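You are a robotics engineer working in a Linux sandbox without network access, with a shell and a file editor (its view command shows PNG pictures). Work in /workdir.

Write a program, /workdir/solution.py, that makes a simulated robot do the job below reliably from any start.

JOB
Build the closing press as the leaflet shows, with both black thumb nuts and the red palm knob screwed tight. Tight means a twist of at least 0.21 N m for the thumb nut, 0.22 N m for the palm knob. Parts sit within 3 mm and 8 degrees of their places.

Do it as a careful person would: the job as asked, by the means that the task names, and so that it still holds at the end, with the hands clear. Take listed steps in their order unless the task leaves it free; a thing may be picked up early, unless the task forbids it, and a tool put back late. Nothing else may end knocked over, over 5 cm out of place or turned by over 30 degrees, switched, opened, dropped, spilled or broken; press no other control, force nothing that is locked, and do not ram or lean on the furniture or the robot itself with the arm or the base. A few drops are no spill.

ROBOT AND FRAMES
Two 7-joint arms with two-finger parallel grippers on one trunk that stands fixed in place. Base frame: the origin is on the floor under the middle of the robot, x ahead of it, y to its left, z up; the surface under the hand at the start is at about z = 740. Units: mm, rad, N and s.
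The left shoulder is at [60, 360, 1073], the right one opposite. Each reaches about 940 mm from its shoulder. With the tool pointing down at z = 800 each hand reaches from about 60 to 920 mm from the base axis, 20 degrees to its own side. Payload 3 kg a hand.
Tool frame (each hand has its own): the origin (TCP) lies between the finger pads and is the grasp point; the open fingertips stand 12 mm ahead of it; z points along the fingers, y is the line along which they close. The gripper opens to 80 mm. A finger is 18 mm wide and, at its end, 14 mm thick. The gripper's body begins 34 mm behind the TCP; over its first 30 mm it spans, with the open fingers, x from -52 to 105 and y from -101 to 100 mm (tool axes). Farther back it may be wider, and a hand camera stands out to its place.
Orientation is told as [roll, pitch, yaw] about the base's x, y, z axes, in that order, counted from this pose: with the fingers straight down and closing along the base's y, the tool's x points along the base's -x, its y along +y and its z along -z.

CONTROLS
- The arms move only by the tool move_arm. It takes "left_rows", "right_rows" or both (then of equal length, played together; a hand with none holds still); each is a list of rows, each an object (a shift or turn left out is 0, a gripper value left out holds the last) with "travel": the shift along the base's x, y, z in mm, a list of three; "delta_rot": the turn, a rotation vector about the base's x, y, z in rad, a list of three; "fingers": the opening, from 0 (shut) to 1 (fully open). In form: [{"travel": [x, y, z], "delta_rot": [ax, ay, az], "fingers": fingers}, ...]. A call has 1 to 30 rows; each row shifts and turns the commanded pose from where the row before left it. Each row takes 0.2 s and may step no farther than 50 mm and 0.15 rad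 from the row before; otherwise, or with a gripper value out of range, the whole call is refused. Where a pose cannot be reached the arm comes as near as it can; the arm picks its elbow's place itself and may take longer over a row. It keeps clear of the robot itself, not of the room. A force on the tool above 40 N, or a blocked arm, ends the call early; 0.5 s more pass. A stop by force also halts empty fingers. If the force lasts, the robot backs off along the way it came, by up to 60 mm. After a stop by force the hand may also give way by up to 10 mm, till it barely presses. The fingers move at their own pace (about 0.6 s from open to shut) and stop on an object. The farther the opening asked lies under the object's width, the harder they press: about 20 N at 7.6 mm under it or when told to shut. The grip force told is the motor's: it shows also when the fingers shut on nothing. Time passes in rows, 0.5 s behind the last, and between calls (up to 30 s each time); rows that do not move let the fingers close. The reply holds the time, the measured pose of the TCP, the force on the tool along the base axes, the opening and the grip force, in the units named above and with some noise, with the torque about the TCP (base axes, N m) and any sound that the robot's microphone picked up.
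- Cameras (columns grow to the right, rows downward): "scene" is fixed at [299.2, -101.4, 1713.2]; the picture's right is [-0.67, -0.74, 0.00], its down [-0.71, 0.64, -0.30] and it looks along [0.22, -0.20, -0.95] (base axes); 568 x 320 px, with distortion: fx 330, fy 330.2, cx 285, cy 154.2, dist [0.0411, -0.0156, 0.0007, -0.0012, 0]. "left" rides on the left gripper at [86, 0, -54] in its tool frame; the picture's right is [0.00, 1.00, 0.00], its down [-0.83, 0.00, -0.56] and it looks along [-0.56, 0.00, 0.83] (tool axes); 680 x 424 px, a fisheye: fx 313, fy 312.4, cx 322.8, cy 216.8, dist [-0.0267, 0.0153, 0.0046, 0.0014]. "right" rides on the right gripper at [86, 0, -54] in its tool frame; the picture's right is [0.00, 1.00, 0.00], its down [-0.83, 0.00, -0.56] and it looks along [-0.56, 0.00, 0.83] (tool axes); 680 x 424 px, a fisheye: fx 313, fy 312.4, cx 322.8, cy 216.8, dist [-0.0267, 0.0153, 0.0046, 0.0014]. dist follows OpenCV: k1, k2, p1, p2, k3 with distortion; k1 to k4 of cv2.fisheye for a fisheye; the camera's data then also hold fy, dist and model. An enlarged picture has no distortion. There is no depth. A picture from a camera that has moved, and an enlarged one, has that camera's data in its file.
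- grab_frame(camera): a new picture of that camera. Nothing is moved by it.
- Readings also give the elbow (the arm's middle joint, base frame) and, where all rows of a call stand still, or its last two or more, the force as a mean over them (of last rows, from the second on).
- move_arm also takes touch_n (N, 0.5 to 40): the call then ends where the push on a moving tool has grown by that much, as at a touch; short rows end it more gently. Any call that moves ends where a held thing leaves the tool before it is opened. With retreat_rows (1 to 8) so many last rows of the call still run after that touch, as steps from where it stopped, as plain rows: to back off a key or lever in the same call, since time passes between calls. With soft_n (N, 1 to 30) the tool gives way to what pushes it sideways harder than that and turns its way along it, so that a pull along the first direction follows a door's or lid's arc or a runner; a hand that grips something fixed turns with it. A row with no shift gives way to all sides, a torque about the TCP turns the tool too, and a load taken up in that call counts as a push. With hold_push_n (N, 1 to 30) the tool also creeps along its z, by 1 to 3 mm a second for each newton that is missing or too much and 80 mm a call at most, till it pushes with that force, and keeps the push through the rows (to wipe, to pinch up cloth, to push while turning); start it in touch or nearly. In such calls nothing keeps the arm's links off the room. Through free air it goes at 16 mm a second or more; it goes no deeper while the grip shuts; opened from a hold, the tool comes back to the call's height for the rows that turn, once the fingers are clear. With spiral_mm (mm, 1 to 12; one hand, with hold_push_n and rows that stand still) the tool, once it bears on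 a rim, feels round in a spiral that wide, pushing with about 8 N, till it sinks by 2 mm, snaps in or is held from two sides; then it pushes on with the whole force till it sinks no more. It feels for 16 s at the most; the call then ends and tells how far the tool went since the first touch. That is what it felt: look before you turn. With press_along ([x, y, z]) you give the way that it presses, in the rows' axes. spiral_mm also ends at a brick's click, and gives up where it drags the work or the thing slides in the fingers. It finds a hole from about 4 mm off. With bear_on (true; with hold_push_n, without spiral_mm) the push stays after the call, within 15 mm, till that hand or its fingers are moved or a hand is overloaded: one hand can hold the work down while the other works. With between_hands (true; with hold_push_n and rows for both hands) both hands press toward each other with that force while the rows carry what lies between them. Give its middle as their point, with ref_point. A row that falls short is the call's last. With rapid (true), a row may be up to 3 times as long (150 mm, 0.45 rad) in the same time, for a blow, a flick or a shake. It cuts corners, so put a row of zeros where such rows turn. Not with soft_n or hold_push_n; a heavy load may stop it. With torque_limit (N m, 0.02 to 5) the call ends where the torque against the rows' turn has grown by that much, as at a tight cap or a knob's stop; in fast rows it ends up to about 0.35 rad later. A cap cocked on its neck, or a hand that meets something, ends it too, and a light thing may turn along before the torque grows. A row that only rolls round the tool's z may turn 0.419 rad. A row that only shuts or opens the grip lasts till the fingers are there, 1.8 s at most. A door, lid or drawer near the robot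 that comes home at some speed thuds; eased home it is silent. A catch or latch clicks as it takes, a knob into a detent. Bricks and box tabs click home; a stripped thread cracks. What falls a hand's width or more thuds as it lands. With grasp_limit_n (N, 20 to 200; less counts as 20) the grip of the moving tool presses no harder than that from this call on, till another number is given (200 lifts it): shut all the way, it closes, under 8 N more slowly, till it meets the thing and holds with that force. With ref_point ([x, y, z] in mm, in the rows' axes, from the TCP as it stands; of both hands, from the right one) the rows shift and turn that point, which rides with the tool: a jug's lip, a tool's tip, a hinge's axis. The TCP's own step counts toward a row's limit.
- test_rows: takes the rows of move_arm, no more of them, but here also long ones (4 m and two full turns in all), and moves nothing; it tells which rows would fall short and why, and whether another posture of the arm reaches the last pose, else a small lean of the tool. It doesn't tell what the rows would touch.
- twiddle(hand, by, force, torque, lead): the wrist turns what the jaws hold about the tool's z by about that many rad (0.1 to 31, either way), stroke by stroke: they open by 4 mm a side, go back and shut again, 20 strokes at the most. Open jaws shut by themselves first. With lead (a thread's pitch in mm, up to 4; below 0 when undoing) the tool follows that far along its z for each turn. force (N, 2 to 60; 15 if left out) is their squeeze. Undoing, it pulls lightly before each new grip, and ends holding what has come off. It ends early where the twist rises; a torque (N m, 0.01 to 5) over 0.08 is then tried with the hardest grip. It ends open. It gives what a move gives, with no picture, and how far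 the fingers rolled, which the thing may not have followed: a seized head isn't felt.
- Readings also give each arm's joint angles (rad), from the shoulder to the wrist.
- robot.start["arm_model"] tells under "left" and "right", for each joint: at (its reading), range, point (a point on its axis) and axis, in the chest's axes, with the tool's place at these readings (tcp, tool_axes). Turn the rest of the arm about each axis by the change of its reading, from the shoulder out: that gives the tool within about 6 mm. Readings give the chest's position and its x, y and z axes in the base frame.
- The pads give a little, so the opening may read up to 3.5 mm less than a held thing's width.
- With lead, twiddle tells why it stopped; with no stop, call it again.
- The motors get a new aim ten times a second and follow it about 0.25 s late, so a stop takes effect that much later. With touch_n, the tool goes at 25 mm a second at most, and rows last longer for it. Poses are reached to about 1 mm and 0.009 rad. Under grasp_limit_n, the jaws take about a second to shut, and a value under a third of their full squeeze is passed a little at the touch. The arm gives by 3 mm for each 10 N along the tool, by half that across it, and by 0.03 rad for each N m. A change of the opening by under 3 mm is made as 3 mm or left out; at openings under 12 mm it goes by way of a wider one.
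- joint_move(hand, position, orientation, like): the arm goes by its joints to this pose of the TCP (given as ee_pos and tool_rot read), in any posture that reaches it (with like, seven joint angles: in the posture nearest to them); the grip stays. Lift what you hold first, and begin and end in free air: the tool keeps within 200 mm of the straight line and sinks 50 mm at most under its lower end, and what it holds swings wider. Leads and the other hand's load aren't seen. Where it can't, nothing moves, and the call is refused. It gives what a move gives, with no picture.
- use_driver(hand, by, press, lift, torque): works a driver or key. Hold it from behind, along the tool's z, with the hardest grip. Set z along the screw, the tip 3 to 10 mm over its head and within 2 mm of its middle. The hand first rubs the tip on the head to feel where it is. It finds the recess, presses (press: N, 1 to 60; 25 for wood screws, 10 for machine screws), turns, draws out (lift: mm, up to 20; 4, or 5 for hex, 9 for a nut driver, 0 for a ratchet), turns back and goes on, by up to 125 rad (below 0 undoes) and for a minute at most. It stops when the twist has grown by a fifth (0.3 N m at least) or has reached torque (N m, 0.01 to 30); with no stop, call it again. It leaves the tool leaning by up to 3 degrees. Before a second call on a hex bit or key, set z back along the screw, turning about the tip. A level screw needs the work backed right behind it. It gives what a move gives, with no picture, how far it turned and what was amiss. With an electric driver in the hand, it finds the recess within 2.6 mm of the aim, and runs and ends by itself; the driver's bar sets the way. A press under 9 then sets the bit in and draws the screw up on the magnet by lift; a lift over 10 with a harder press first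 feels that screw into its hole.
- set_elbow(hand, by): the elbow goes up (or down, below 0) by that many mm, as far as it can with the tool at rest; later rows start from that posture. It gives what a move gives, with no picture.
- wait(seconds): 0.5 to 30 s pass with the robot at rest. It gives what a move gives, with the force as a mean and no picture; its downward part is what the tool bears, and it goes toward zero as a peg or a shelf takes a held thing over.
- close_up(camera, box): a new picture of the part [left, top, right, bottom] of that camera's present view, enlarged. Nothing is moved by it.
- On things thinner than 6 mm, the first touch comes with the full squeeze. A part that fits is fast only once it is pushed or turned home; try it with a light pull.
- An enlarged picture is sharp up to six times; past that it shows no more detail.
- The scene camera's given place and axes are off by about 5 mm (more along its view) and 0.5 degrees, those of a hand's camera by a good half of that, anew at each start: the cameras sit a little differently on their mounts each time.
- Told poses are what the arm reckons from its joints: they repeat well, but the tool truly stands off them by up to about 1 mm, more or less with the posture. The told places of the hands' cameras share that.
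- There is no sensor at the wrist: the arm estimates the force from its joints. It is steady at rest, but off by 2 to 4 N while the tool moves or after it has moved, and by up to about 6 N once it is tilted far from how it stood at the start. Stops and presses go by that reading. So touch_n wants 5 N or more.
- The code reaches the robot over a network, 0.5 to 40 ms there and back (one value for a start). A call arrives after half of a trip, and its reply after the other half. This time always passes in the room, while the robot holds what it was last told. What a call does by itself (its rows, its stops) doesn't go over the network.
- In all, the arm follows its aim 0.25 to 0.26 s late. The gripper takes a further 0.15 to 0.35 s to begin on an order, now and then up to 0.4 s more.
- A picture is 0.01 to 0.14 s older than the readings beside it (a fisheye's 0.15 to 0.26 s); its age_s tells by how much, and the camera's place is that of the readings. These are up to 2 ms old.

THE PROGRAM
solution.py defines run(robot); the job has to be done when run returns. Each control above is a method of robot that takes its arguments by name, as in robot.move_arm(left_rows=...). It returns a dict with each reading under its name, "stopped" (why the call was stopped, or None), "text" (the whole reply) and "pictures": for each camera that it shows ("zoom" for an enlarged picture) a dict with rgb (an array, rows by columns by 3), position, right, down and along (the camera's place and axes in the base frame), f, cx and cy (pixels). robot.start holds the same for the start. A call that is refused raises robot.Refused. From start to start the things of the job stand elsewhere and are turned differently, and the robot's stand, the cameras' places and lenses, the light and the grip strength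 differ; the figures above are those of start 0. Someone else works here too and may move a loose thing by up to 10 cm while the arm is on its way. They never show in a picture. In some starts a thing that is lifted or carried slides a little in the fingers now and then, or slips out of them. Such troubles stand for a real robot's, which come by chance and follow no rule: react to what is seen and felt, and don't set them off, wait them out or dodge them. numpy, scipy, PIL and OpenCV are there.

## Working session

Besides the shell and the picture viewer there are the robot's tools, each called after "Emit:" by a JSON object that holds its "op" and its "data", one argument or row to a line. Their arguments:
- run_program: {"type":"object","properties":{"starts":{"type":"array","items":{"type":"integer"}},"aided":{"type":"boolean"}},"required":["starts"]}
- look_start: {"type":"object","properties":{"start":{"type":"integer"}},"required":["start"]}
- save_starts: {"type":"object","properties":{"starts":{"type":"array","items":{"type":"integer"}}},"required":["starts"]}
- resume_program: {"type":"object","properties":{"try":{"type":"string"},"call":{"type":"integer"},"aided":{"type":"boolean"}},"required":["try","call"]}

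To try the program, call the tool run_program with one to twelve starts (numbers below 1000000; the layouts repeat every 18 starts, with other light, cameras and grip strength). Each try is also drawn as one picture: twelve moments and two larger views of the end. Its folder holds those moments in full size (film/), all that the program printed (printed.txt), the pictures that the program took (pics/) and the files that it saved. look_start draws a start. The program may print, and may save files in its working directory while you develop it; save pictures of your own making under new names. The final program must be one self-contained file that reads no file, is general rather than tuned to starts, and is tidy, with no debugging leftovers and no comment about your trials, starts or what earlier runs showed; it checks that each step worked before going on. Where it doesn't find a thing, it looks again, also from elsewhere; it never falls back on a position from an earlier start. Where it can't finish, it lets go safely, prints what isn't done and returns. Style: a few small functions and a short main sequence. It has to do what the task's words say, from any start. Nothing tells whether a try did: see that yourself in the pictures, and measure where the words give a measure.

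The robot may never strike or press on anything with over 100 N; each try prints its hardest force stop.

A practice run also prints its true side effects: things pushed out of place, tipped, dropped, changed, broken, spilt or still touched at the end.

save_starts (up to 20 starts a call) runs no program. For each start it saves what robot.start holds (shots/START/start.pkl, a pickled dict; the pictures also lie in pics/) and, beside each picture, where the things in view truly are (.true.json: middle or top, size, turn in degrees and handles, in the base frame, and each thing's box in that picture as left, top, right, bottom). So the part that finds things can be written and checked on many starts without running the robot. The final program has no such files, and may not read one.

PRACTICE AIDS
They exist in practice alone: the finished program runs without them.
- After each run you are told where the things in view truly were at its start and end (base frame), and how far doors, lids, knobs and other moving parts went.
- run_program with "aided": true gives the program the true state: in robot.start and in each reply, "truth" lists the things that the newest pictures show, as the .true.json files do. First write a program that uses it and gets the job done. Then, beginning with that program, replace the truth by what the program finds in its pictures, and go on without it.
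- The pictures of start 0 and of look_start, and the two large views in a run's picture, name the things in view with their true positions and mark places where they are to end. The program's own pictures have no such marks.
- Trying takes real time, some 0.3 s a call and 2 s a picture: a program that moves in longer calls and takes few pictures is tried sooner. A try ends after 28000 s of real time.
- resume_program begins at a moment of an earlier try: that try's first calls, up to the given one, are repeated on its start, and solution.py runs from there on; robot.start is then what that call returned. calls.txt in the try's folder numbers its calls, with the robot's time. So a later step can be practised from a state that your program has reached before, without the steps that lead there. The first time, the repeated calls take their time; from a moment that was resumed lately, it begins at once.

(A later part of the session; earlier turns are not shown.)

View /workdir/pics/t.png

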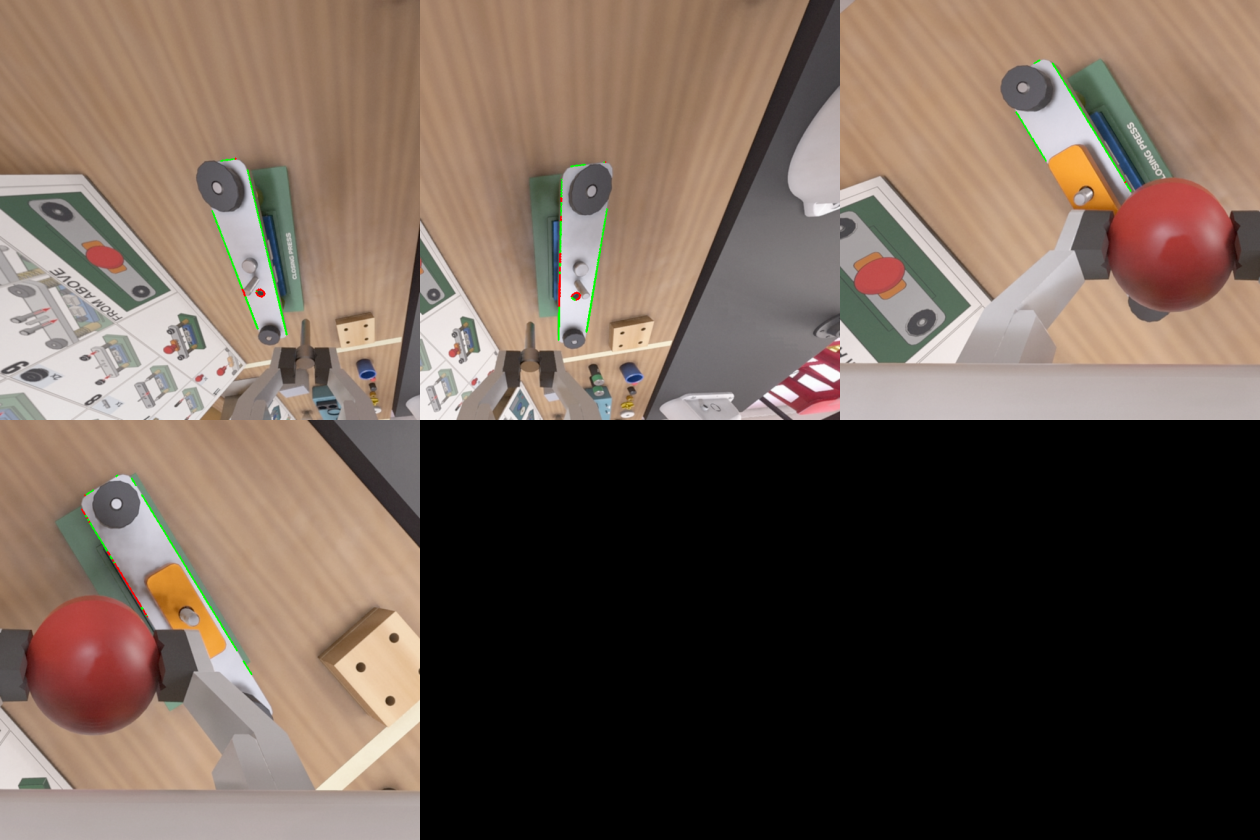

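```bash
cd /workdir; cat press.py
```

```text
"""Builds the closing press with the right arm, finding every part with that hand's camera.

A part's pose is (x, y, z of its underside, yaw). A hand pose is (x, y, z, yaw, tilt), the tilt
being about the line along which the fingers close, so that a part held that way stays upright.
"""
from dataclasses import dataclass, replace
from itertools import product

import cv2
import numpy as np
from scipy import ndimage
from scipy.linalg import eigvalsh
from scipy.optimize import least_squares
from scipy.spatial import Delaunay, cKDTree
from scipy.spatial.transform import Rotation

TABLE = 740.0
TRAVEL = 935.0
SHOULDER = np.array([60.0, -360.0, 1073.0])
DOWN = np.diag([-1.0, 1.0, -1.0])
TWIST = 0.35
SLIDE = 5.5


class Failed(Exception):
    """A step did not work."""


# ---------------------------------------------------------------- the parts

def ring(radius, z, x=0.0):
    """A level circle as rows of (x, y, z, normal x, normal y)."""
    a = np.linspace(0, 2 * np.pi, int(6.3 * radius), endpoint=False)
    return np.c_[x + radius * np.cos(a), radius * np.sin(a), z + 0 * a, np.cos(a), np.sin(a)]


def oblong(length, width, z, x=0.0, corner=1.0):
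    """A level rectangle without its corners, in the same form."""
    a, b = (np.linspace(corner - s / 2, s / 2 - corner, int(s - 2 * corner)) for s in (length, width))
    return np.vstack([np.c_[x + a, s * width / 2 + 0 * a, z + 0 * a, 0 * a, s + 0 * a] for s in (-1, 1)]
                     + [np.c_[x + s * length / 2 + 0 * b, b, z + 0 * b, s + 0 * b, 0 * b] for s in (-1, 1)])


@dataclass
class Grip:
    width: float        # of the part between the pads
    tips: float         # height of the fingertips over the part's underside
    along: float = 0.0  # from the part's middle toward the hand's heading
    turn: float = 0.0   # of the hand against the part's length

    @property
    def opening(self):
        return self.width + 9


@dataclass(eq=False)
class Kind:
    name: str
    size: tuple                 # length and width
    rims: list                  # the edges of its top face, the outer one first
    colour: tuple               # log brightness, red/green and green/blue, against the table's
    grips: tuple = ()           # the best one first
    heights: tuple = (0, 0, 0)  # its underside over the table where it meets its place, is let go, and ends
    studs: tuple = ()           # what stands out over the top face

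    def __post_init__(self):
        self.round, self.edges = self.size[0] == self.size[1], np.vstack(self.rims)
        self.entry, self.let_go, self.seat = self.heights


BASE = Kind("base", (210, 90), [oblong(210, 90, 20), ring(4.8, 20, -45), ring(4.8, 20, 45)], (-0.1, -0.73, 0),
            studs=(ring(6, 112, -80), ring(6, 112, 80)))
BLOCK = Kind("die block", (116, 36), [oblong(116, 36, 16), ring(4.8, 16, -45), ring(4.8, 16, 45),
                                      oblong(27.5, 20.5, 16, -18), oblong(27.5, 20.5, 16, 18)], (0.03, -1.03, -1.05),
             [Grip(36, 6, along) for along in (0, -32, 32)], (23, 20, 20))
PIN = Kind("locating pin", (14, 14), [ring(7, 38)], (-0.3, -0.18, -0.27), [Grip(14, 28)], (36, 10, 10))
NEST = Kind("lock nest", (26, 19), [oblong(26, 19, 27), oblong(20, 13, 27)], (0.6, -0.25, -0.26),
            [Grip(19, 18), Grip(26, 18, turn=np.pi / 2)], (36, 20, 20))
COLLAR = Kind("stop collar", (21.6, 21.6), [ring(10.8, 28), ring(6.7, 28)], (0.18, 0.03, 0.7),
              [Grip(21.6, 17)], (112, 53, 20))
SPRING = Kind("return spring", (21.6, 21.6), [ring(10.8, 34), ring(7.3, 34)], (0.05, 0.03, 0.95),
              [Grip(21.6, 19)], (112, 51, 48))
PLATE = Kind("ram plate", (196, 40), [oblong(196, 40, 12, corner=7), ring(7, 12, -80), ring(7, 12, 80),
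                                      ring(4.8, 12, -18), ring(4.8, 12, 18)], (0.5, -0.29, -0.33),
             [Grip(40, 2)] + [Grip(8, 22, turn=turn) for turn in (1.57, 0.8, -0.8, 0)], (112, 84, 84), (ring(4, 44),))
NUT = Kind("thumb nut", (29.4, 29.4), [ring(14.7, 16), ring(4.3, 16)], (-0.43, -0.22, -0.3),
           [Grip(29.4, 5)], (112, 103, 96))
PUNCH = Kind("punch", (14, 14), [ring(7, 44)], (0.5, -0.22, -0.26), [Grip(14, 35.5)], (96, 62, 62))
BAR = Kind("keeper bar", (62, 24), [oblong(62, 24, 10, corner=5), ring(4.8, 10)], (-0.08, 0.45, 1.1),
           [Grip(24, 2), Grip(62, 2, turn=np.pi / 2), Grip(24, 2, -15), Grip(24, 2, 15)], (128, 106, 106))
KNOB = Kind("palm knob", (44, 44), [ring(22, 30)], (-0.34, 1.22, -0.12), [Grip(44, 17)], (128, 123, 116), (ring(17, 37),))

# The leaflet's order: the part, the part that it is lined up with, and its place along the press.
STEPS = [(BLOCK, BASE, 0), (PIN, BLOCK, -45), (PIN, BLOCK, 45), (NEST, BLOCK, -18), (NEST, BLOCK, 18),
         (COLLAR, BASE, -80), (COLLAR, BASE, 80), (SPRING, BASE, -80), (SPRING, BASE, 80), (PLATE, BASE, 0),
         (NUT, PLATE, -80), (NUT, PLATE, 80), (PUNCH, PLATE, -18), (PUNCH, PLATE, 18), (BAR, PLATE, 0),
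         (KNOB, PLATE, 0)]


def heading(yaw):
    return np.array([np.cos(yaw), np.sin(yaw), 0.0])


def placed(edges, pose):
    c, s = np.cos(pose[3]), np.sin(pose[3])
    turn = np.array([[c, s], [-s, c]])
    return np.c_[edges[:, :2] @ turn + pose[:2], edges[:, 2] + pose[2], edges[:, 3:] @ turn]


def slot(guide, kind, along):
    """The pose in which a part ends, from the pose of the part that it is lined up with."""
    return np.r_[guide[:2] + along * heading(guide[3])[:2], TABLE + kind.seat, guide[3]]


def tops(kind, pose):
    return placed(np.vstack([kind.rims[0], *kind.studs])[::2], pose)[:, :3]


def body(kind, pose, floor=TABLE):
    """Points whose hull is the part, as far as it stands above a given height."""
    top = placed(kind.rims[0][::2], pose)[:, :3]
    return np.vstack([top, top * [1, 1, 0] + [0, 0, max(pose[2], floor)]])


# ---------------------------------------------------------------- the hand

def axes(pose):
    return Rotation.from_euler("ZY", pose[3:]).as_matrix() @ DOWN


def hand_boxes(opening):
    """Fingers, body, motor, camera, its bracket and the wrist, as (low, high) corners in the tool frame."""
    gap = opening / 2
    fingers = [[(-w, gap, z0), (w, gap + thick, z1)] for w, thick, z0, z1 in
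               ((9, 14, -4, 12), (10, 20, -12, -4), (11, 26, -34, -12))]
    fingers += [[(x0, -y1, z0), (x1, -y0, z1)] for (x0, y0, z0), (x1, y1, z1) in fingers]
    return np.array(fingers + [[(-21, -101, -95), (21, 101, -34)], [(-52, -17, -80), (-21, 17, -44)],
                               [(75, -15, -82), (106, 15, -50)], [(52, -15, -95), (80, 15, -72)],
                               [(21, -15, -100), (52, 15, -80)], [(-46, -46, -260), (46, 46, -100)]])


def gaps(pose, opening, points):
    """How far each point is from the hand."""
    low, high = hand_boxes(opening).transpose(1, 0, 2)
    local = ((points - pose[:3]) @ axes(pose))[:, None]
    return np.sqrt((np.maximum(np.maximum(low - local, local - high), 0) ** 2).sum(2).min(1))


def strain(pose):
    """0 for a pose that the arm reaches with ease, 1 at the end of its reach or of its wrist's turn."""
    tool = axes(pose)[:, 2]
    out = pose[:3] - 207 * tool - SHOULDER
    stretch = np.hypot(np.linalg.norm(np.cross(out, tool)) - 88, out @ tool)
    bearing = np.arctan2(out[1], out[0])
    outward = tool @ heading(bearing)
    return max(0, (250 - stretch) / 28, (stretch - 670) / 42, (abs(pose[3] - bearing - 0.785) - 2.45) / 0.4,
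               (outward - (stretch - 350) / 900) / 0.15 if outward > 0.05 else 0)


def apart(one, other):
    """The largest difference between two hand poses, a hundredth of a rad counting as 1 mm."""
    return np.abs((one - other) * [1, 1, 1, 100, 100]).max()


def raised(pose, z=TRAVEL):
    return np.r_[pose[:2], z, pose[3:]]


class Arm:
    """The right arm. It keeps track of the commanded pose, from which the rows count."""

    def __init__(self, robot):
        self.robot = robot
        self.aim = np.zeros(5)
        self.take(robot.start)

    def take(self, reply, trust=1.0):
        """Notes a reply and draws the commanded pose toward the measured one."""
        tool = Rotation.from_euler("xyz", reply["right_tool_rot"]).as_matrix()
        tcp = np.array(reply["right_ee_pos"], float)
        middle = np.arctan2(*(tcp - SHOULDER)[1::-1]) + 0.785
        yaw = middle + (np.arctan2(-tool[0, 1], tool[1, 1]) - middle + np.pi) % (2 * np.pi) - np.pi
        self.pose = np.r_[tcp, yaw, np.arctan2(-tool[2, 0], tool[2, 2])]
        self.tool = tool @ DOWN
        self.opening = reply["right_opening"]
        self.stopped = reply.get("stopped")
        if self.stopped or apart(self.pose, self.aim) > 2.5:
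            trust = 1.0
        self.aim = self.aim + trust * (self.pose - self.aim)
        self.aim_tool = self.tool if trust == 1 else axes(self.aim)
        return reply

    def rows(self, poses, step, turn):
        rows, last, tool = [], self.aim, self.aim_tool
        for goal in poses:
            count = 1 + int(max(np.linalg.norm((goal - last)[:3]) / step, np.linalg.norm((goal - last)[3:]) / turn))
            for pose in np.linspace(last, goal, count + 1)[1:]:
                rows.append({"travel": (pose - last)[:3].tolist(),
                             "delta_rot": Rotation.from_matrix(axes(pose) @ tool.T).as_rotvec().tolist()})
                last, tool = pose, axes(pose)
        return rows

    def reaches(self, *poses):
        return "every row is in reach" in self.robot.test_rows(right_rows=self.rows(poses, 900, 1.2))["text"]

    def move(self, *poses, step=40, opening=None, **options):
        """Goes through the poses and settles; False if something stopped it."""
        for path in (poses, poses[-1:]):
            rows = self.rows(path, step, 0.13) + [{}, {}]
            if opening is not None:
                rows[0]["fingers"] = min(opening / 80, 1)
            for first in range(0, len(rows), 30):
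                reply = self.robot.move_arm(right_rows=rows[first:first + 30], **options)
                if reply["stopped"]:
                    break
            self.aim = np.array(path[-1], float)
            self.take(reply, 0 if options else 0.4)
            if options or self.stopped or apart(self.pose, path[-1]) < 2:
                break
        return not self.stopped

    def fingers(self, opening):
        self.take(self.robot.move_arm(right_rows=[{"fingers": min(opening / 80, 1)}], grasp_limit_n=60), 0)

    def rise(self):
        return self.move(raised(self.aim, max(self.aim[2], TRAVEL)), step=25)


# ---------------------------------------------------------------- seeing

class View:
    """A picture as log brightness, two log colour ratios and a mask that leaves out the hand."""

    def __init__(self, picture, mount, hidden):
        self.picture = picture
        self.remount(mount)
        rgb = cv2.GaussianBlur(picture["rgb"].astype(np.float32), (0, 0), 0.7)
        red, green, blue = cv2.split(np.log(rgb + 0.15 * np.median(rgb) + 2))
        mask = np.ones(red.shape, np.float32)
        if "dist" in picture:
            rows, columns = np.indices(red.shape)
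            mask[(np.hypot(columns - picture["cx"], rows - picture["cy"]) > 330) | (rows > 375)] = 0
        for points in hidden:
            cv2.fillConvexPoly(mask, cv2.convexHull(self.project(points).clip(-9000, 9000).astype(np.int32)), 0)
        self.image = cv2.merge([(red + green + blue) / 3, 1.5 * (red - green), 1.5 * (green - blue), mask])

    def remount(self, mount):
        """Corrects the told place of the camera by a shift and a turn in its own axes."""
        told = np.array([self.picture[key] for key in ("right", "down", "along")]).T
        self.position = self.picture["position"] + told @ mount[:3]
        self.axes = told @ Rotation.from_rotvec(mount[3:]).as_matrix()

    def project(self, points):
        return pixels(self.picture, (points - self.position) @ self.axes)

    def plan(self, corner, shape, cell, z):
        """The picture laid on a level grid, and how much each cell of it counts."""
        x, y = (corner[i] + cell * (8 * np.arange(-1, shape[i] // 8 + 2) + 3.5) for i in (0, 1))
        grid = np.stack(np.broadcast_arrays(x[:, None], y, z), -1)
        steep = (self.position[2] - z) / np.linalg.norm(grid - self.position, axis=2)
        maps = cv2.resize(np.dstack([self.project(grid), steep]).astype(np.float32), None, fx=8, fy=8)
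        u, v, steep = cv2.split(maps[8:8 + shape[0], 8:8 + shape[1]])
        image = cv2.remap(self.image, u, v, cv2.INTER_LINEAR)
        return image[..., :3], steep * cv2.erode(np.float32(image[..., 3] > 0.99), None)


def pixels(picture, rays):
    """Where rays in the camera's axes fall in a fisheye or an enlarged picture."""
    centre = np.array([picture["cx"], picture["cy"]])
    if "dist" not in picture:
        return centre + picture["f"] * rays[..., :2] / np.maximum(rays[..., 2:], 1)
    off = np.linalg.norm(rays[..., :2], axis=-1, keepdims=True) + 1e-9
    angle = np.arctan2(off, rays[..., 2:])
    bent = angle * np.polyval([*picture["dist"][3::-1], 1], angle ** 2)
    return centre + [picture["f"], picture["fy"]] * bent * rays[..., :2] / off


def focus(views, corner, shape, cell, z):
    """Mean edge vectors and colours of a level plane: only edges at that height agree between the views."""
    edge = colour = total = 0
    for view in views:
        image, weight = view.plan(corner, shape, cell, z)
        slope = np.dstack([cv2.Sobel(image, -1, 0, 1, scale=0.125), cv2.Sobel(image, -1, 1, 0, scale=0.125)])
        strength = np.einsum("ijk,ijk->ij", slope, slope)
        edge = edge + slope * (weight / np.sqrt(strength + 0.0012 * cell))[..., None]
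        colour, total = colour + image * weight[..., None], total + weight
    return edge / (total[..., None] + 0.6), colour / (total[..., None] + 1e-6)


def detect(views, kind, corner, extent, count=6):
    """The likeliest poses of a kind of part on the table, as (score, pose)."""
    cell = 2 if kind.size[0] > 100 else 1
    shape = [int(side / cell) for side in extent]
    edge, colour = focus(views, corner, shape, cell, TABLE + kind.rims[0][0, 2])
    field = ((edge[..., :3] + 1j * edge[..., 3:]) ** 2).sum(2)
    half = int(np.hypot(*kind.size) / 2 / cell) + 2
    best, yaws = np.full(shape, -1.0), np.zeros(shape)
    for yaw in [0] if kind.round else np.arange(0, np.pi, 1.8 / half):
        rim = placed(kind.edges, [0, 0, 0, yaw])
        pattern = np.zeros((2 * half + 1, 2 * half + 1), np.complex64)
        np.add.at(pattern, tuple(np.round(rim[:, :2].T / cell + half).astype(int)), (rim[:, 3:] @ [1, 1j]) ** 2 / len(rim))
        score = sum(cv2.filter2D(part(field).copy(), -1, part(pattern).copy(), borderType=cv2.BORDER_CONSTANT)
                    for part in (np.real, np.imag))
        yaws[score > best], best = yaw, np.maximum(best, score)
    wood = np.median(colour[colour[..., 0] > 0][::7], axis=0)
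    found = []
    for _ in range(4 * count):
        at = np.unravel_index(best.argmax(), best.shape)
< truncated lines 310-411 >
...s[np.linalg.norm(points[:, :2] - pose[:2], axis=1) < 210]
    points = (points[:, None] - np.outer(np.arange(0, 160, 12), [0, 0, 1])).reshape(-1, 3)
    return points[points[:, 2] > pose[2]]


def holding(pose, grip, yaw, tilt):
    """The hand's pose on a part."""
    return np.r_[pose[:3] + grip.along * heading(yaw) + [0, 0, grip.tips + 12 * np.cos(tilt) + 5 * abs(np.sin(tilt))], yaw, tilt]


def square_to(kind, pose, grip, yaw):
    """The hand's yaw nearest to the given one that suits a grip on a part."""
    return yaw if kind.round else yaw - (yaw - pose[3] - grip.turn + np.pi / 2) % np.pi + np.pi / 2


def approaches(kind, grip, tilt, pose, known, clutter):
    """The best hand poses on a part for one grip and tilt, as (cost, pose), cheapest first."""
    known, clutter = (points[points[:, 2] > pose[2] + grip.tips - 1] for points in (known, clutter))
    wish = 12 if pose[2] < TABLE + 5 else 7
    found = []
    for yaw in np.arange(-2.6, 4.4, 0.15) if kind.round else (-2.3, 0.8, 3.9):
        hand = holding(pose, grip, square_to(kind, pose, grip, yaw), tilt)
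        effort = max(strain(hand), strain(raised(hand)) - 0.5)
        room = gaps(hand, grip.opening, known).min(initial=99) if effort < 1.3 else 0
        if room > 0.35 * wish:
            crowd = np.maximum(8 - gaps(hand, grip.opening, clutter), 0).sum() / 100
            found.append((max(wish - room, 0) ** 2 / 16 + crowd + 3 * effort ** 2 + 0.1 * abs(hand[3] - 0.8), hand))
    return sorted(found, key=lambda item: item[0])[:3]


# ---------------------------------------------------------------- the job

class Job:
    def __init__(self, robot):
        self.robot, self.arm = robot, Arm(robot)
        self.lens, self.mount = robot.start["pictures"]["right"], np.zeros(6)
        self.base, self.loose, self.clutter, self.done = None, [], np.zeros((0, 3)), []
        self.load, self.taken_at, self.surveys, self.bench = [], None, 0, None

    def go(self, *poses, **options):
        if not self.arm.move(*poses, **options):
            raise Failed(f"the arm was stopped: {self.arm.stopped}")

    def look(self, part=None):
        """A picture of the hand's camera: the whole of it, or enlarged around a part."""
        arm = self.arm
        corners = np.array(list(product((0, 0.5, 1), repeat=3)))
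        boxes = [low - 1.5 + corners * (high - low + 3) for low, high in hand_boxes(arm.opening)[:6]]
        hidden = [box @ arm.tool.T + arm.pose[:3] for box in boxes + self.load]
        if part is None:
            return View(self.robot.grab_frame(camera="right")["pictures"]["right"], self.mount, hidden)
        points = placed(part[0].rims[0], part[1])[:, :3]
        hidden += [body(*other, points[0, 2]) for other in self.built() if body(*other)[0, 2] > points[0, 2] + 1]
        rays = (points - arm.pose[:3]) @ arm.tool - [86, 0, -54]
        at = pixels(self.lens, rays @ np.array([[0, 1, 0], [-0.827, 0, -0.562], [-0.562, 0, 0.827]]).T)
        half = min(np.ptp(at, axis=0).max() / 2 + 30, 205)
        centre = np.clip((at.min(0) + at.max(0)) / 2, half, np.array(self.lens["rgb"].shape[1::-1]) - half)
        picture = self.robot.close_up(camera="right", box=[*(centre - half).tolist(), *(centre + half).tolist()])
        return View(picture["pictures"]["zoom"], self.mount, hidden)

    def views_from(self, poses, part=None):
        views = []
        for pose in poses:
            self.go(pose)
            views.append(self.look(part))
        return views

    def views_beside(self, hand, part):
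        """Two views from either side of a hand pose, at travel height."""
        side = np.r_[55 * heading(hand[3] + np.pi / 2), 0, 0]
        poses = sorted((raised(hand) + side, raised(hand) - side), key=lambda p: np.linalg.norm(p - self.arm.aim))
        return self.views_from(poses, part)

    def find_base(self):
        """Finds the base from high up, then looks at it from all sides to learn how the camera sits."""
        for x in (400, 520):
            views = self.views_from([np.array([x + dx, y, 1080, 0, 0.2]) for dx, y in ((0, -520), (70, -350), (0, -180))])
            score, pose = detect(views, BASE, np.array([200, -700]), (720, 720))[0]
            if score > 0.15:
                break
        else:
            raise Failed("the base was not found")
        stands = [(0, 0, -110), (0, 0, 110), (-1.5, 50, 0), (0, 30, 0), (1.5, 50, 0), (3.0, 50, 0)]
        views = self.views_from([np.r_[pose[:2] - (back * heading(yaw) + side * heading(yaw + np.pi / 2))[:2], 910, yaw, 0]
                                 for yaw, back, side in stands], (BASE, pose))
        values, quality = fit(views, BASE.edges, pose, 8, mount=self.mount)
        if quality < 0.3:
            raise Failed("the base could not be measured")
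        self.base, self.mount = values[:4], values[4:]

    def survey(self):
        """Sweeps over the table and notes the loose parts and what else stands there."""
        self.arm.rise()
        yaw = (1.45, 1.15, 1.8)[self.surveys % 3]
        self.surveys += 1
        poses = []
        for i, dy in enumerate(np.linspace(-330, 420, 16)):
            y = self.base[1] + dy
            near, far = (SHOULDER[0] + np.sqrt(max(r ** 2 - (y - SHOULDER[1]) ** 2, 200 ** 2)) for r in (320, 730))
            near, far = max(near, self.base[0] - 200), min(far, self.base[0] + 130)
            poses.append(np.array([near + (far - near) * (0.5 + 0.5 * np.sin(1.8 * i)), y, 985, yaw, 0.3]))
        views = self.views_from(poses)
        corner, extent = self.base[:2] - [300, 390], (600, 820)
        points = relief(views, corner, extent)
        wanted = [kind for kind, _, _ in STEPS[len(self.done):]]
        found = [(score, kind, pose) for kind in set(wanted) for score, pose in detect(views, kind, corner, extent)]
        self.loose = []
        for score, kind, pose in sorted(found, key=lambda item: -item[0]):
            around = covers(kind, pose, points, 18) & ~covers(kind, pose, points, 7)
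            alone = around.sum() < 3.3 * (kind.size[0] + kind.size[1] + 50)
            taken = any(covers(*other, pose[None], 4)[0] for other in [(BASE, self.base)] + self.loose)
            if score > 0.15 and kind in wanted and alone and not taken:
                self.loose.append((kind, fit(views, kind.edges, pose, 2.5)[0]))
                wanted.remove(kind)
        self.bench = self.bench or Delaunay(np.vstack([tops(*part)[:, :2] for part in [(BASE, self.base)] + self.loose]))
        for other in [(BASE, self.base)] + self.loose:
            points = points[~covers(*other, points, 8)]
        points = points[np.argsort(-points[:, 2])]
        self.clutter = points[np.unique(points[:, :2] // 5, axis=0, return_index=True)[1]]

    def built(self):
        return [(kind, slot(self.base, kind, along)) for kind, _, along in self.done]

    def parts(self):
        return [(BASE, self.base)] + self.built() + self.loose

    def obstacles(self, but):
        return np.vstack([tops(*part) for part in self.parts() if part is not but])

    def plan(self, parts, goal):
        """Chooses one of the parts, a grip, and hand poses to take it and to set it down that keep clear of all else."""
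        choices = []
        for part in parts:
            kind, others = part[0], self.obstacles(part)
            spaces = [(pose, columns(others, pose), columns(self.clutter, pose)) for pose in (part[1], goal)]
            for grip, tilt in product(kind.grips, (0, 0.15, -0.15, 0.3, -0.3, 0.45, 0.6)):
                for start, end in product(*(approaches(kind, grip, tilt, *space) for space in spaces)):
                    cost = start[0] + end[0] + 4 * abs(tilt) + 1.5 * (grip is not kind.grips[0])
                    choices.append((cost, part, grip, start[1], end[1]))
        for cost, part, grip, start, end in sorted(choices, key=lambda choice: choice[0])[:40]:
            if cost < 15 and self.arm.reaches(raised(start, start[2] + 60), start, raised(end), end):
                return part, grip, start, end
        return None

    def free_spots(self, part):
        """Poses on the table with room for a part and for the hand around it, the best first."""
        grid = np.array(list(product(np.arange(200, 900, 15), np.arange(-800, 100, 15))), float)
        grid = grid[(self.bench.find_simplex(grid) >= 0) & ~np.any([covers(*other, grid, 0) for other in self.parts()], axis=0)]
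        spots = np.array([[*at, TABLE, self.base[3] + turn] for at in grid for turn in (0, np.pi / 2)])
        points = np.vstack([self.obstacles(part), self.clutter])
        room = cKDTree(points[:, :2]).query([tops(part[0], spot)[::3, :2] for spot in spots])[0].min(1)
        headroom = cKDTree(points[points[:, 2] > TABLE + 50, :2]).query(spots[:, :2])[0]
        awkward = np.maximum(abs(np.linalg.norm(spots[:, :2] - SHOULDER[:2], axis=1) - 520), 180)
        best = np.argsort(0.5 * awkward - np.minimum(room, 50) - 0.3 * np.minimum(headroom, 110))
        return spots[best[room[best] > 18][:45:3]]

    def take(self, part, grip, hand):
        """Measures a loose part from close by and lifts it; gives the grip as it came out."""
        (kind, pose), arm = part, self.arm
        hover = max(tops(kind, pose)[:, 2].max(), hand[2]) + 30
        self.go(raised(hand), opening=grip.opening)
        pose = measure([self.look(part)] + self.views_from([raised(hand, hover)], part), kind, pose, 3)
        if pose is None:
            raise Failed(f"the {kind.name} is no longer where it was")
        hand = holding(pose, grip, square_to(kind, pose, grip, hand[3]), hand[4])
        self.go(raised(hand, hover - 10))
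        self.go(hand, step=5, touch_n=10)
        arm.fingers(0)
        self.loose = [other for other in self.loose if other is not part]
        self.load, self.taken_at = [(body(kind, pose) - arm.pose[:3]) @ arm.tool], hand
        error = arm.pose[:3] - hand[:3]
        self.check_grip(kind, grip)
        arm.rise()
        self.check_grip(kind, grip)
        return replace(grip, along=grip.along + error @ heading(hand[3]), tips=grip.tips + error[2])

    def check_grip(self, kind, grip):
        if not -4.5 < self.arm.opening - grip.width < 2.5:
            raise Failed(f"the {kind.name} is not in the fingers")

    def set_down(self, hand, opening):
        """Stands what the hand holds on the table."""
        self.arm.rise()
        self.arm.move(raised(hand), raised(hand, hand[2] + 15), step=25)
        self.arm.move(raised(hand, hand[2] - 1), step=2.5, touch_n=7)
        self.release(opening)
        self.arm.rise()

    def release(self, opening):
        self.arm.fingers(opening)
        self.load = []

    def make_room(self, kind):
        """Moves a part that cannot be taken straight to its place, or else its neighbour, to a free spot."""
        wanted = [pose for other, pose in self.loose if other is kind]
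        if not wanted:
            raise Failed(f"no {kind.name} was found")
        for part in sorted(self.loose, key=lambda part: np.linalg.norm((part[1] - wanted[0])[:2]))[:3]:
            for spot in self.free_spots(part):
                if plan := self.plan([part], spot):
                    grip = self.take(*plan[:3])
                    self.set_down(holding(spot, grip, *plan[3][3:]), grip.opening)
                    self.loose.append((part[0], spot))
                    return
        raise Failed(f"the {kind.name} cannot be reached")

    def measure_place(self, kind, guide, along, hand):
        """Measures the part that gives a place from over that place, and with it where the press stands."""
        guess = slot(self.base, guide, 0)
        pose = measure(self.views_beside(hand, (guide, guess)), guide, guess, 4)
        if pose is None:
            raise Failed(f"the {guide.name} is no longer where it was")
        self.base = slot(pose, BASE, 0)
        return slot(pose, kind, along)

    def lower(self, kind, hand):
        """Lowers the held part to the given hand pose, feeling for the way in if it meets a rim."""
        arm, entry = self.arm, hand[2] + kind.entry - kind.let_go
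        self.go(raised(hand), raised(hand, entry + 14))
        arm.move(raised(hand, max(entry - 5, hand[2] - 1.5)), step=2, touch_n=7)
        if arm.pose[2] > entry - 1.7:
            arm.take(self.robot.move_arm(right_rows=[{}] * 3, hold_push_n=8, spiral_mm=4, press_along=[0, 0, -1]))
            hand = np.r_[arm.pose[:2], hand[2:]]
        for _ in range(2):
            if arm.pose[2] > hand[2] + 0.7:
                arm.move(raised(hand, hand[2] - 1.5), step=3, touch_n=9)
        if arm.pose[2] > hand[2] + SLIDE:
            raise Failed(f"the {kind.name} did not go in")

    def screw(self, kind, goal):
        """Turns a nut or the knob that rests on its stud until it is tight."""
        bearing = np.arctan2(*(goal[:3] - SHOULDER)[1::-1])
        self.go(holding(goal, kind.grips[0], bearing + 1.8, 0))
        for _ in range(6):
            self.arm.take(self.robot.twiddle(hand="right", by=31, force=20, torque=TWIST, lead=1.25))
            if self.arm.stopped:
                break

    def seated(self, kind, along, hand):
        """Whether the pictures show a part at its place in the press."""
        goal = slot(self.base, kind, along)
        pose = measure(self.views_beside(hand, (kind, goal)), kind, goal, 2.5, lift=5)
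        return pose is not None and np.abs((pose - goal) * [1, 1, 1, 0 if kind.round else 25]).max() < 2.5

    def build_in(self, kind, guide, along):
        above = np.array([0, 0, kind.let_go - kind.seat, 0])
        for _ in range(3):
            if plan := self.plan([part for part in self.loose if part[0] is kind], slot(self.base, kind, along) + above):
                break
            self.make_room(kind)
        else:
            raise Failed(f"the {kind.name} cannot be brought to its place")
        grip, hand = self.take(*plan[:3]), plan[3]
        goal = self.measure_place(kind, guide, along, hand) + above
        self.check_grip(kind, grip)
        self.lower(kind, holding(goal, grip, square_to(kind, goal, grip, hand[3]), hand[4]))
        self.release(grip.opening)
        if kind in (NUT, KNOB):
            self.screw(kind, goal)
        self.arm.rise()
        if not self.seated(kind, along, hand):
            print("NOT SEATED")
        self.done.append((kind, guide, along))


def park_left(robot):
    way = np.array([450, 300, 1120]) - robot.start["left_ee_pos"]
    robot.move_arm(left_rows=[{"travel": (way / 14).tolist()}] * 14)


def run(robot):
    park_left(robot)
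    job = Job(robot)
    job.find_base()
    job.survey()
    for step in STEPS:
        for _ in range(3):
            try:
                job.build_in(*step)
                break
            except Failed as trouble:
                print("TROUBLE", trouble)
                if job.load and job.arm.opening > 4:
                    job.set_down(job.taken_at, job.arm.opening + 11)
                job.load = []
                job.survey()
        else:
            return
```

```bash
cd /workdir; cat solution.py; cat devrun.py; ls; ls runs | tail -30
```

```text
import sys; sys.path.insert(0,'/workdir'); sys.dont_write_bytecode=True
import press as P, devrun
def run(robot):
    s0=P.Job.screw
    def screw(s,kind,goal):
        s0(s,kind,goal)
        if len(s.done)!=11: devrun.probe(P,s,kind)
    P.Job.screw=screw
    devrun.main(P,robot)
# dev wrapper: logs everything that press.py does
import sys,os,time,pickle,traceback
import numpy as np
np.set_printoptions(precision=2,suppress=True,linewidth=200)
class R:
    def __init__(s,robot): s.r=robot; s.start=robot.start; s.Refused=robot.Refused; s.n=0; s.t=0; s.last=robot.start
    def __getattr__(s,name):
        f=getattr(s.r,name)
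        def g(**k):
            try: o=f(**k)
            except s.Refused as e: print('   REFUSED',name,e); raise
            s.n+=1; s.t=o.get('time_s',s.t)
            if name in('move_arm','twiddle','wait','joint_move','set_elbow') and 'right_ee_pos' in o:
                s.last=o
                kk={a:b for a,b in k.items() if 'rows' not in a and a!='hand'}
                extra={a:b for a,b in o.items() if not a.startswith(('left_','right_','chest')) and a not in('text','pictures','time_s','stopped','truth')}
                print('   #%d t%.0f %s%s%s -> %s rot%s F%s T%s op%.1f gf%.0f el%s %s %s'%(s.n,s.t,name[:5],len(k.get('right_rows',[])),kk or '',np.array(o['right_ee_pos']),np.array(o['right_tool_rot']),np.round(o['right_ft_force'],0),np.array(o['right_torque']),o['right_opening'],o['right_grip_force'],np.round(o['right_elbow']),o['stopped'] or '',extra or ''))
            elif name=='test_rows' and 'every row' not in o['text']: print('   #%d test_rows'%s.n,o['text'][:200].replace('\n',' '))
            return o
        return g
def instrument(P,robot,held_pics=True):
    sys.stdout=open('log.txt','w',buffering=1)
    r=R(robot); n=[0]; V0=P.View.__init__
    def vi(s,picture,mount,hidden):
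        pickle.dump((picture,mount,hidden),open('v%03d.pkl'%n[0],'wb')); s.n=n[0]; n[0]+=1; V0(s,picture,mount,hidden)
    P.View.__init__=vi
    f0=P.fit; nf=[0]
    def fit(views,edges,guess,reach,*a,**k):
        o=f0(views,edges,guess,reach,*a,**k)
        name=[q.name for q in vars(P).values() if isinstance(q,P.Kind) and q.edges is edges] or ['?']
        pickle.dump(([v.n for v in views],name[0],edges,guess,reach,a,k,o),open('f%03d.pkl'%nf[0],'wb'))
        print('  fit f%03d'%nf[0],name[0],'v%d-%d'%(views[0].n,views[-1].n),o[0][:4],'d',(o[0][:4]-guess)*[1,1,1,57.3],'q %.2f'%o[1]); nf[0]+=1; return o
    P.fit=fit
    m0=P.measure
    def measure(views,kind,guess,reach,*a,**k):
        P.fit=f0
        try:
            o=m0(views,kind,guess,reach,*a,**k); p=f0(views,kind.edges,guess,reach,*a,**k)[0]
            q=[f0([v],kind.edges,p,1.2)[1] for v in views]
        finally: P.fit=fit
        pickle.dump(([v.n for v in views],kind.name,kind.edges,guess,reach,a,k,(p,np.mean(q))),open('f%03d.pkl'%nf[0],'wb'))
        print('  meas f%03d'%nf[0],kind.name,'v%d-%d'%(views[0].n,views[-1].n),p,'d',(p-guess)*[1,1,1,57.3],'q',np.array(q),'NONE' if o is None else ''); nf[0]+=1; return o
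    P.measure=measure
    def wrap(name):
        m=getattr(P.Job,name)
        def show(a):
            if isinstance(a,P.Kind): return a.name
            if isinstance(a,(tuple,list)): return '('+' '.join(show(b) for b in a)+')'
            if isinstance(a,P.Grip): return 'Grip(%.0f,%.1f,%.1f,%.2f)'%(a.width,a.tips,a.along,a.turn)
            if isinstance(a,np.ndarray) and a.size>8: return 'arr'
            return str(a)
        def w(s,*a,**k):
            print(('STEP' if name=='build_in' else ' >'+name),'t%.0f #%d'%(r.t,r.n),show(a)); t=time.process_time()
            try: o=m(s,*a,**k)
            except P.Failed as e: print(' FAILED',name,e); raise
            if o is not None or name=='plan': print(' <'+name,show(o),'cpu %.1f'%(time.process_time()-t))
            if name=='survey':
                pickle.dump((s.base,s.mount,[(k.name,p) for k,p in s.loose],s.clutter),open('survey%s.pkl'%('' if s.surveys==1 else s.surveys),'wb'))
            return o
        setattr(P.Job,name,w)
    for name in 'find_base survey plan take set_down make_room measure_place lower screw seated build_in'.split():
        if hasattr(P.Job,name): wrap(name)
    if held_pics:
        c0=P.Job.check_grip; nh=[0]
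        def cg(s,kind,grip):
            pic=r.close_up(camera='right',box=[173,124,473,424])['pictures']['zoom']
            pickle.dump((pic,s.mount,kind.name,(grip.width,grip.tips,grip.along,grip.turn),s.arm.pose,s.arm.tool,s.arm.opening,r.t),open('h%03d.pkl'%nh[0],'wb'))
            print('  held h%03d'%nh[0],kind.name,s.arm.opening); nh[0]+=1
            return c0(s,kind,grip)
        P.Job.check_grip=cg
    return r
def main(P,robot,**k):
    r=instrument(P,robot,**k)
    try: P.run(r); print('END t%.0f'%r.t)
    except Exception: print('CRASH',traceback.format_exc()); raise

def probe(P,job,kind):
    """loosening torque curve"""
    a=job.arm; r=job.robot
    a.fingers(0); T=[]
    for i in range(14):
        o=r.r.move_arm(right_rows=[{"delta_rot":[0,0,0.02 if i else 0]},{},{}]); r.n+=1
        T.append((o['right_tool_rot'][2],o['right_torque'][2]))
    a.take(o); T=np.array(T); print('PROBE',kind.name,'gf',o['right_grip_force'],'op',o['right_opening'],'ang',(np.unwrap(T[:,0])-T[0,0]).round(3).tolist(),'T',T[:,1].tolist())
    a.take(r.twiddle(hand="right",by=31,force=20,torque=P.TWIST,lead=1.25))
cand.pkl
data.py
dbg.py
dev.py
devrun.py
ev.py
ev2.py
ev3.py
fv.py
fv2.py
gv.py
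gv2.py
gv3.py
hv.py
lay.py
lg.py
mounts.pkl
pics
press.py
resurvey.py
runs
shots
simplan.py
slides.py
solution.py
start0
t.py
tr.py
v0.py
v1.py
v1r.py
v2.py
v3.py
v4.py
v4s.py
011_start21
011_start22
011_start23
011_start26
011_start32
011_start33
011_start7
011_start9
012_start38
012_start41
012_start43
012_start44
012_start45
012_start46
012_start48
012_start49
013_start55
013_start57
013_start59
013_start61
014_start54
014_start56
014_start58
014_start60
014_start62
014_start64
014_start65
014_start66
014_start67
014_start68
```

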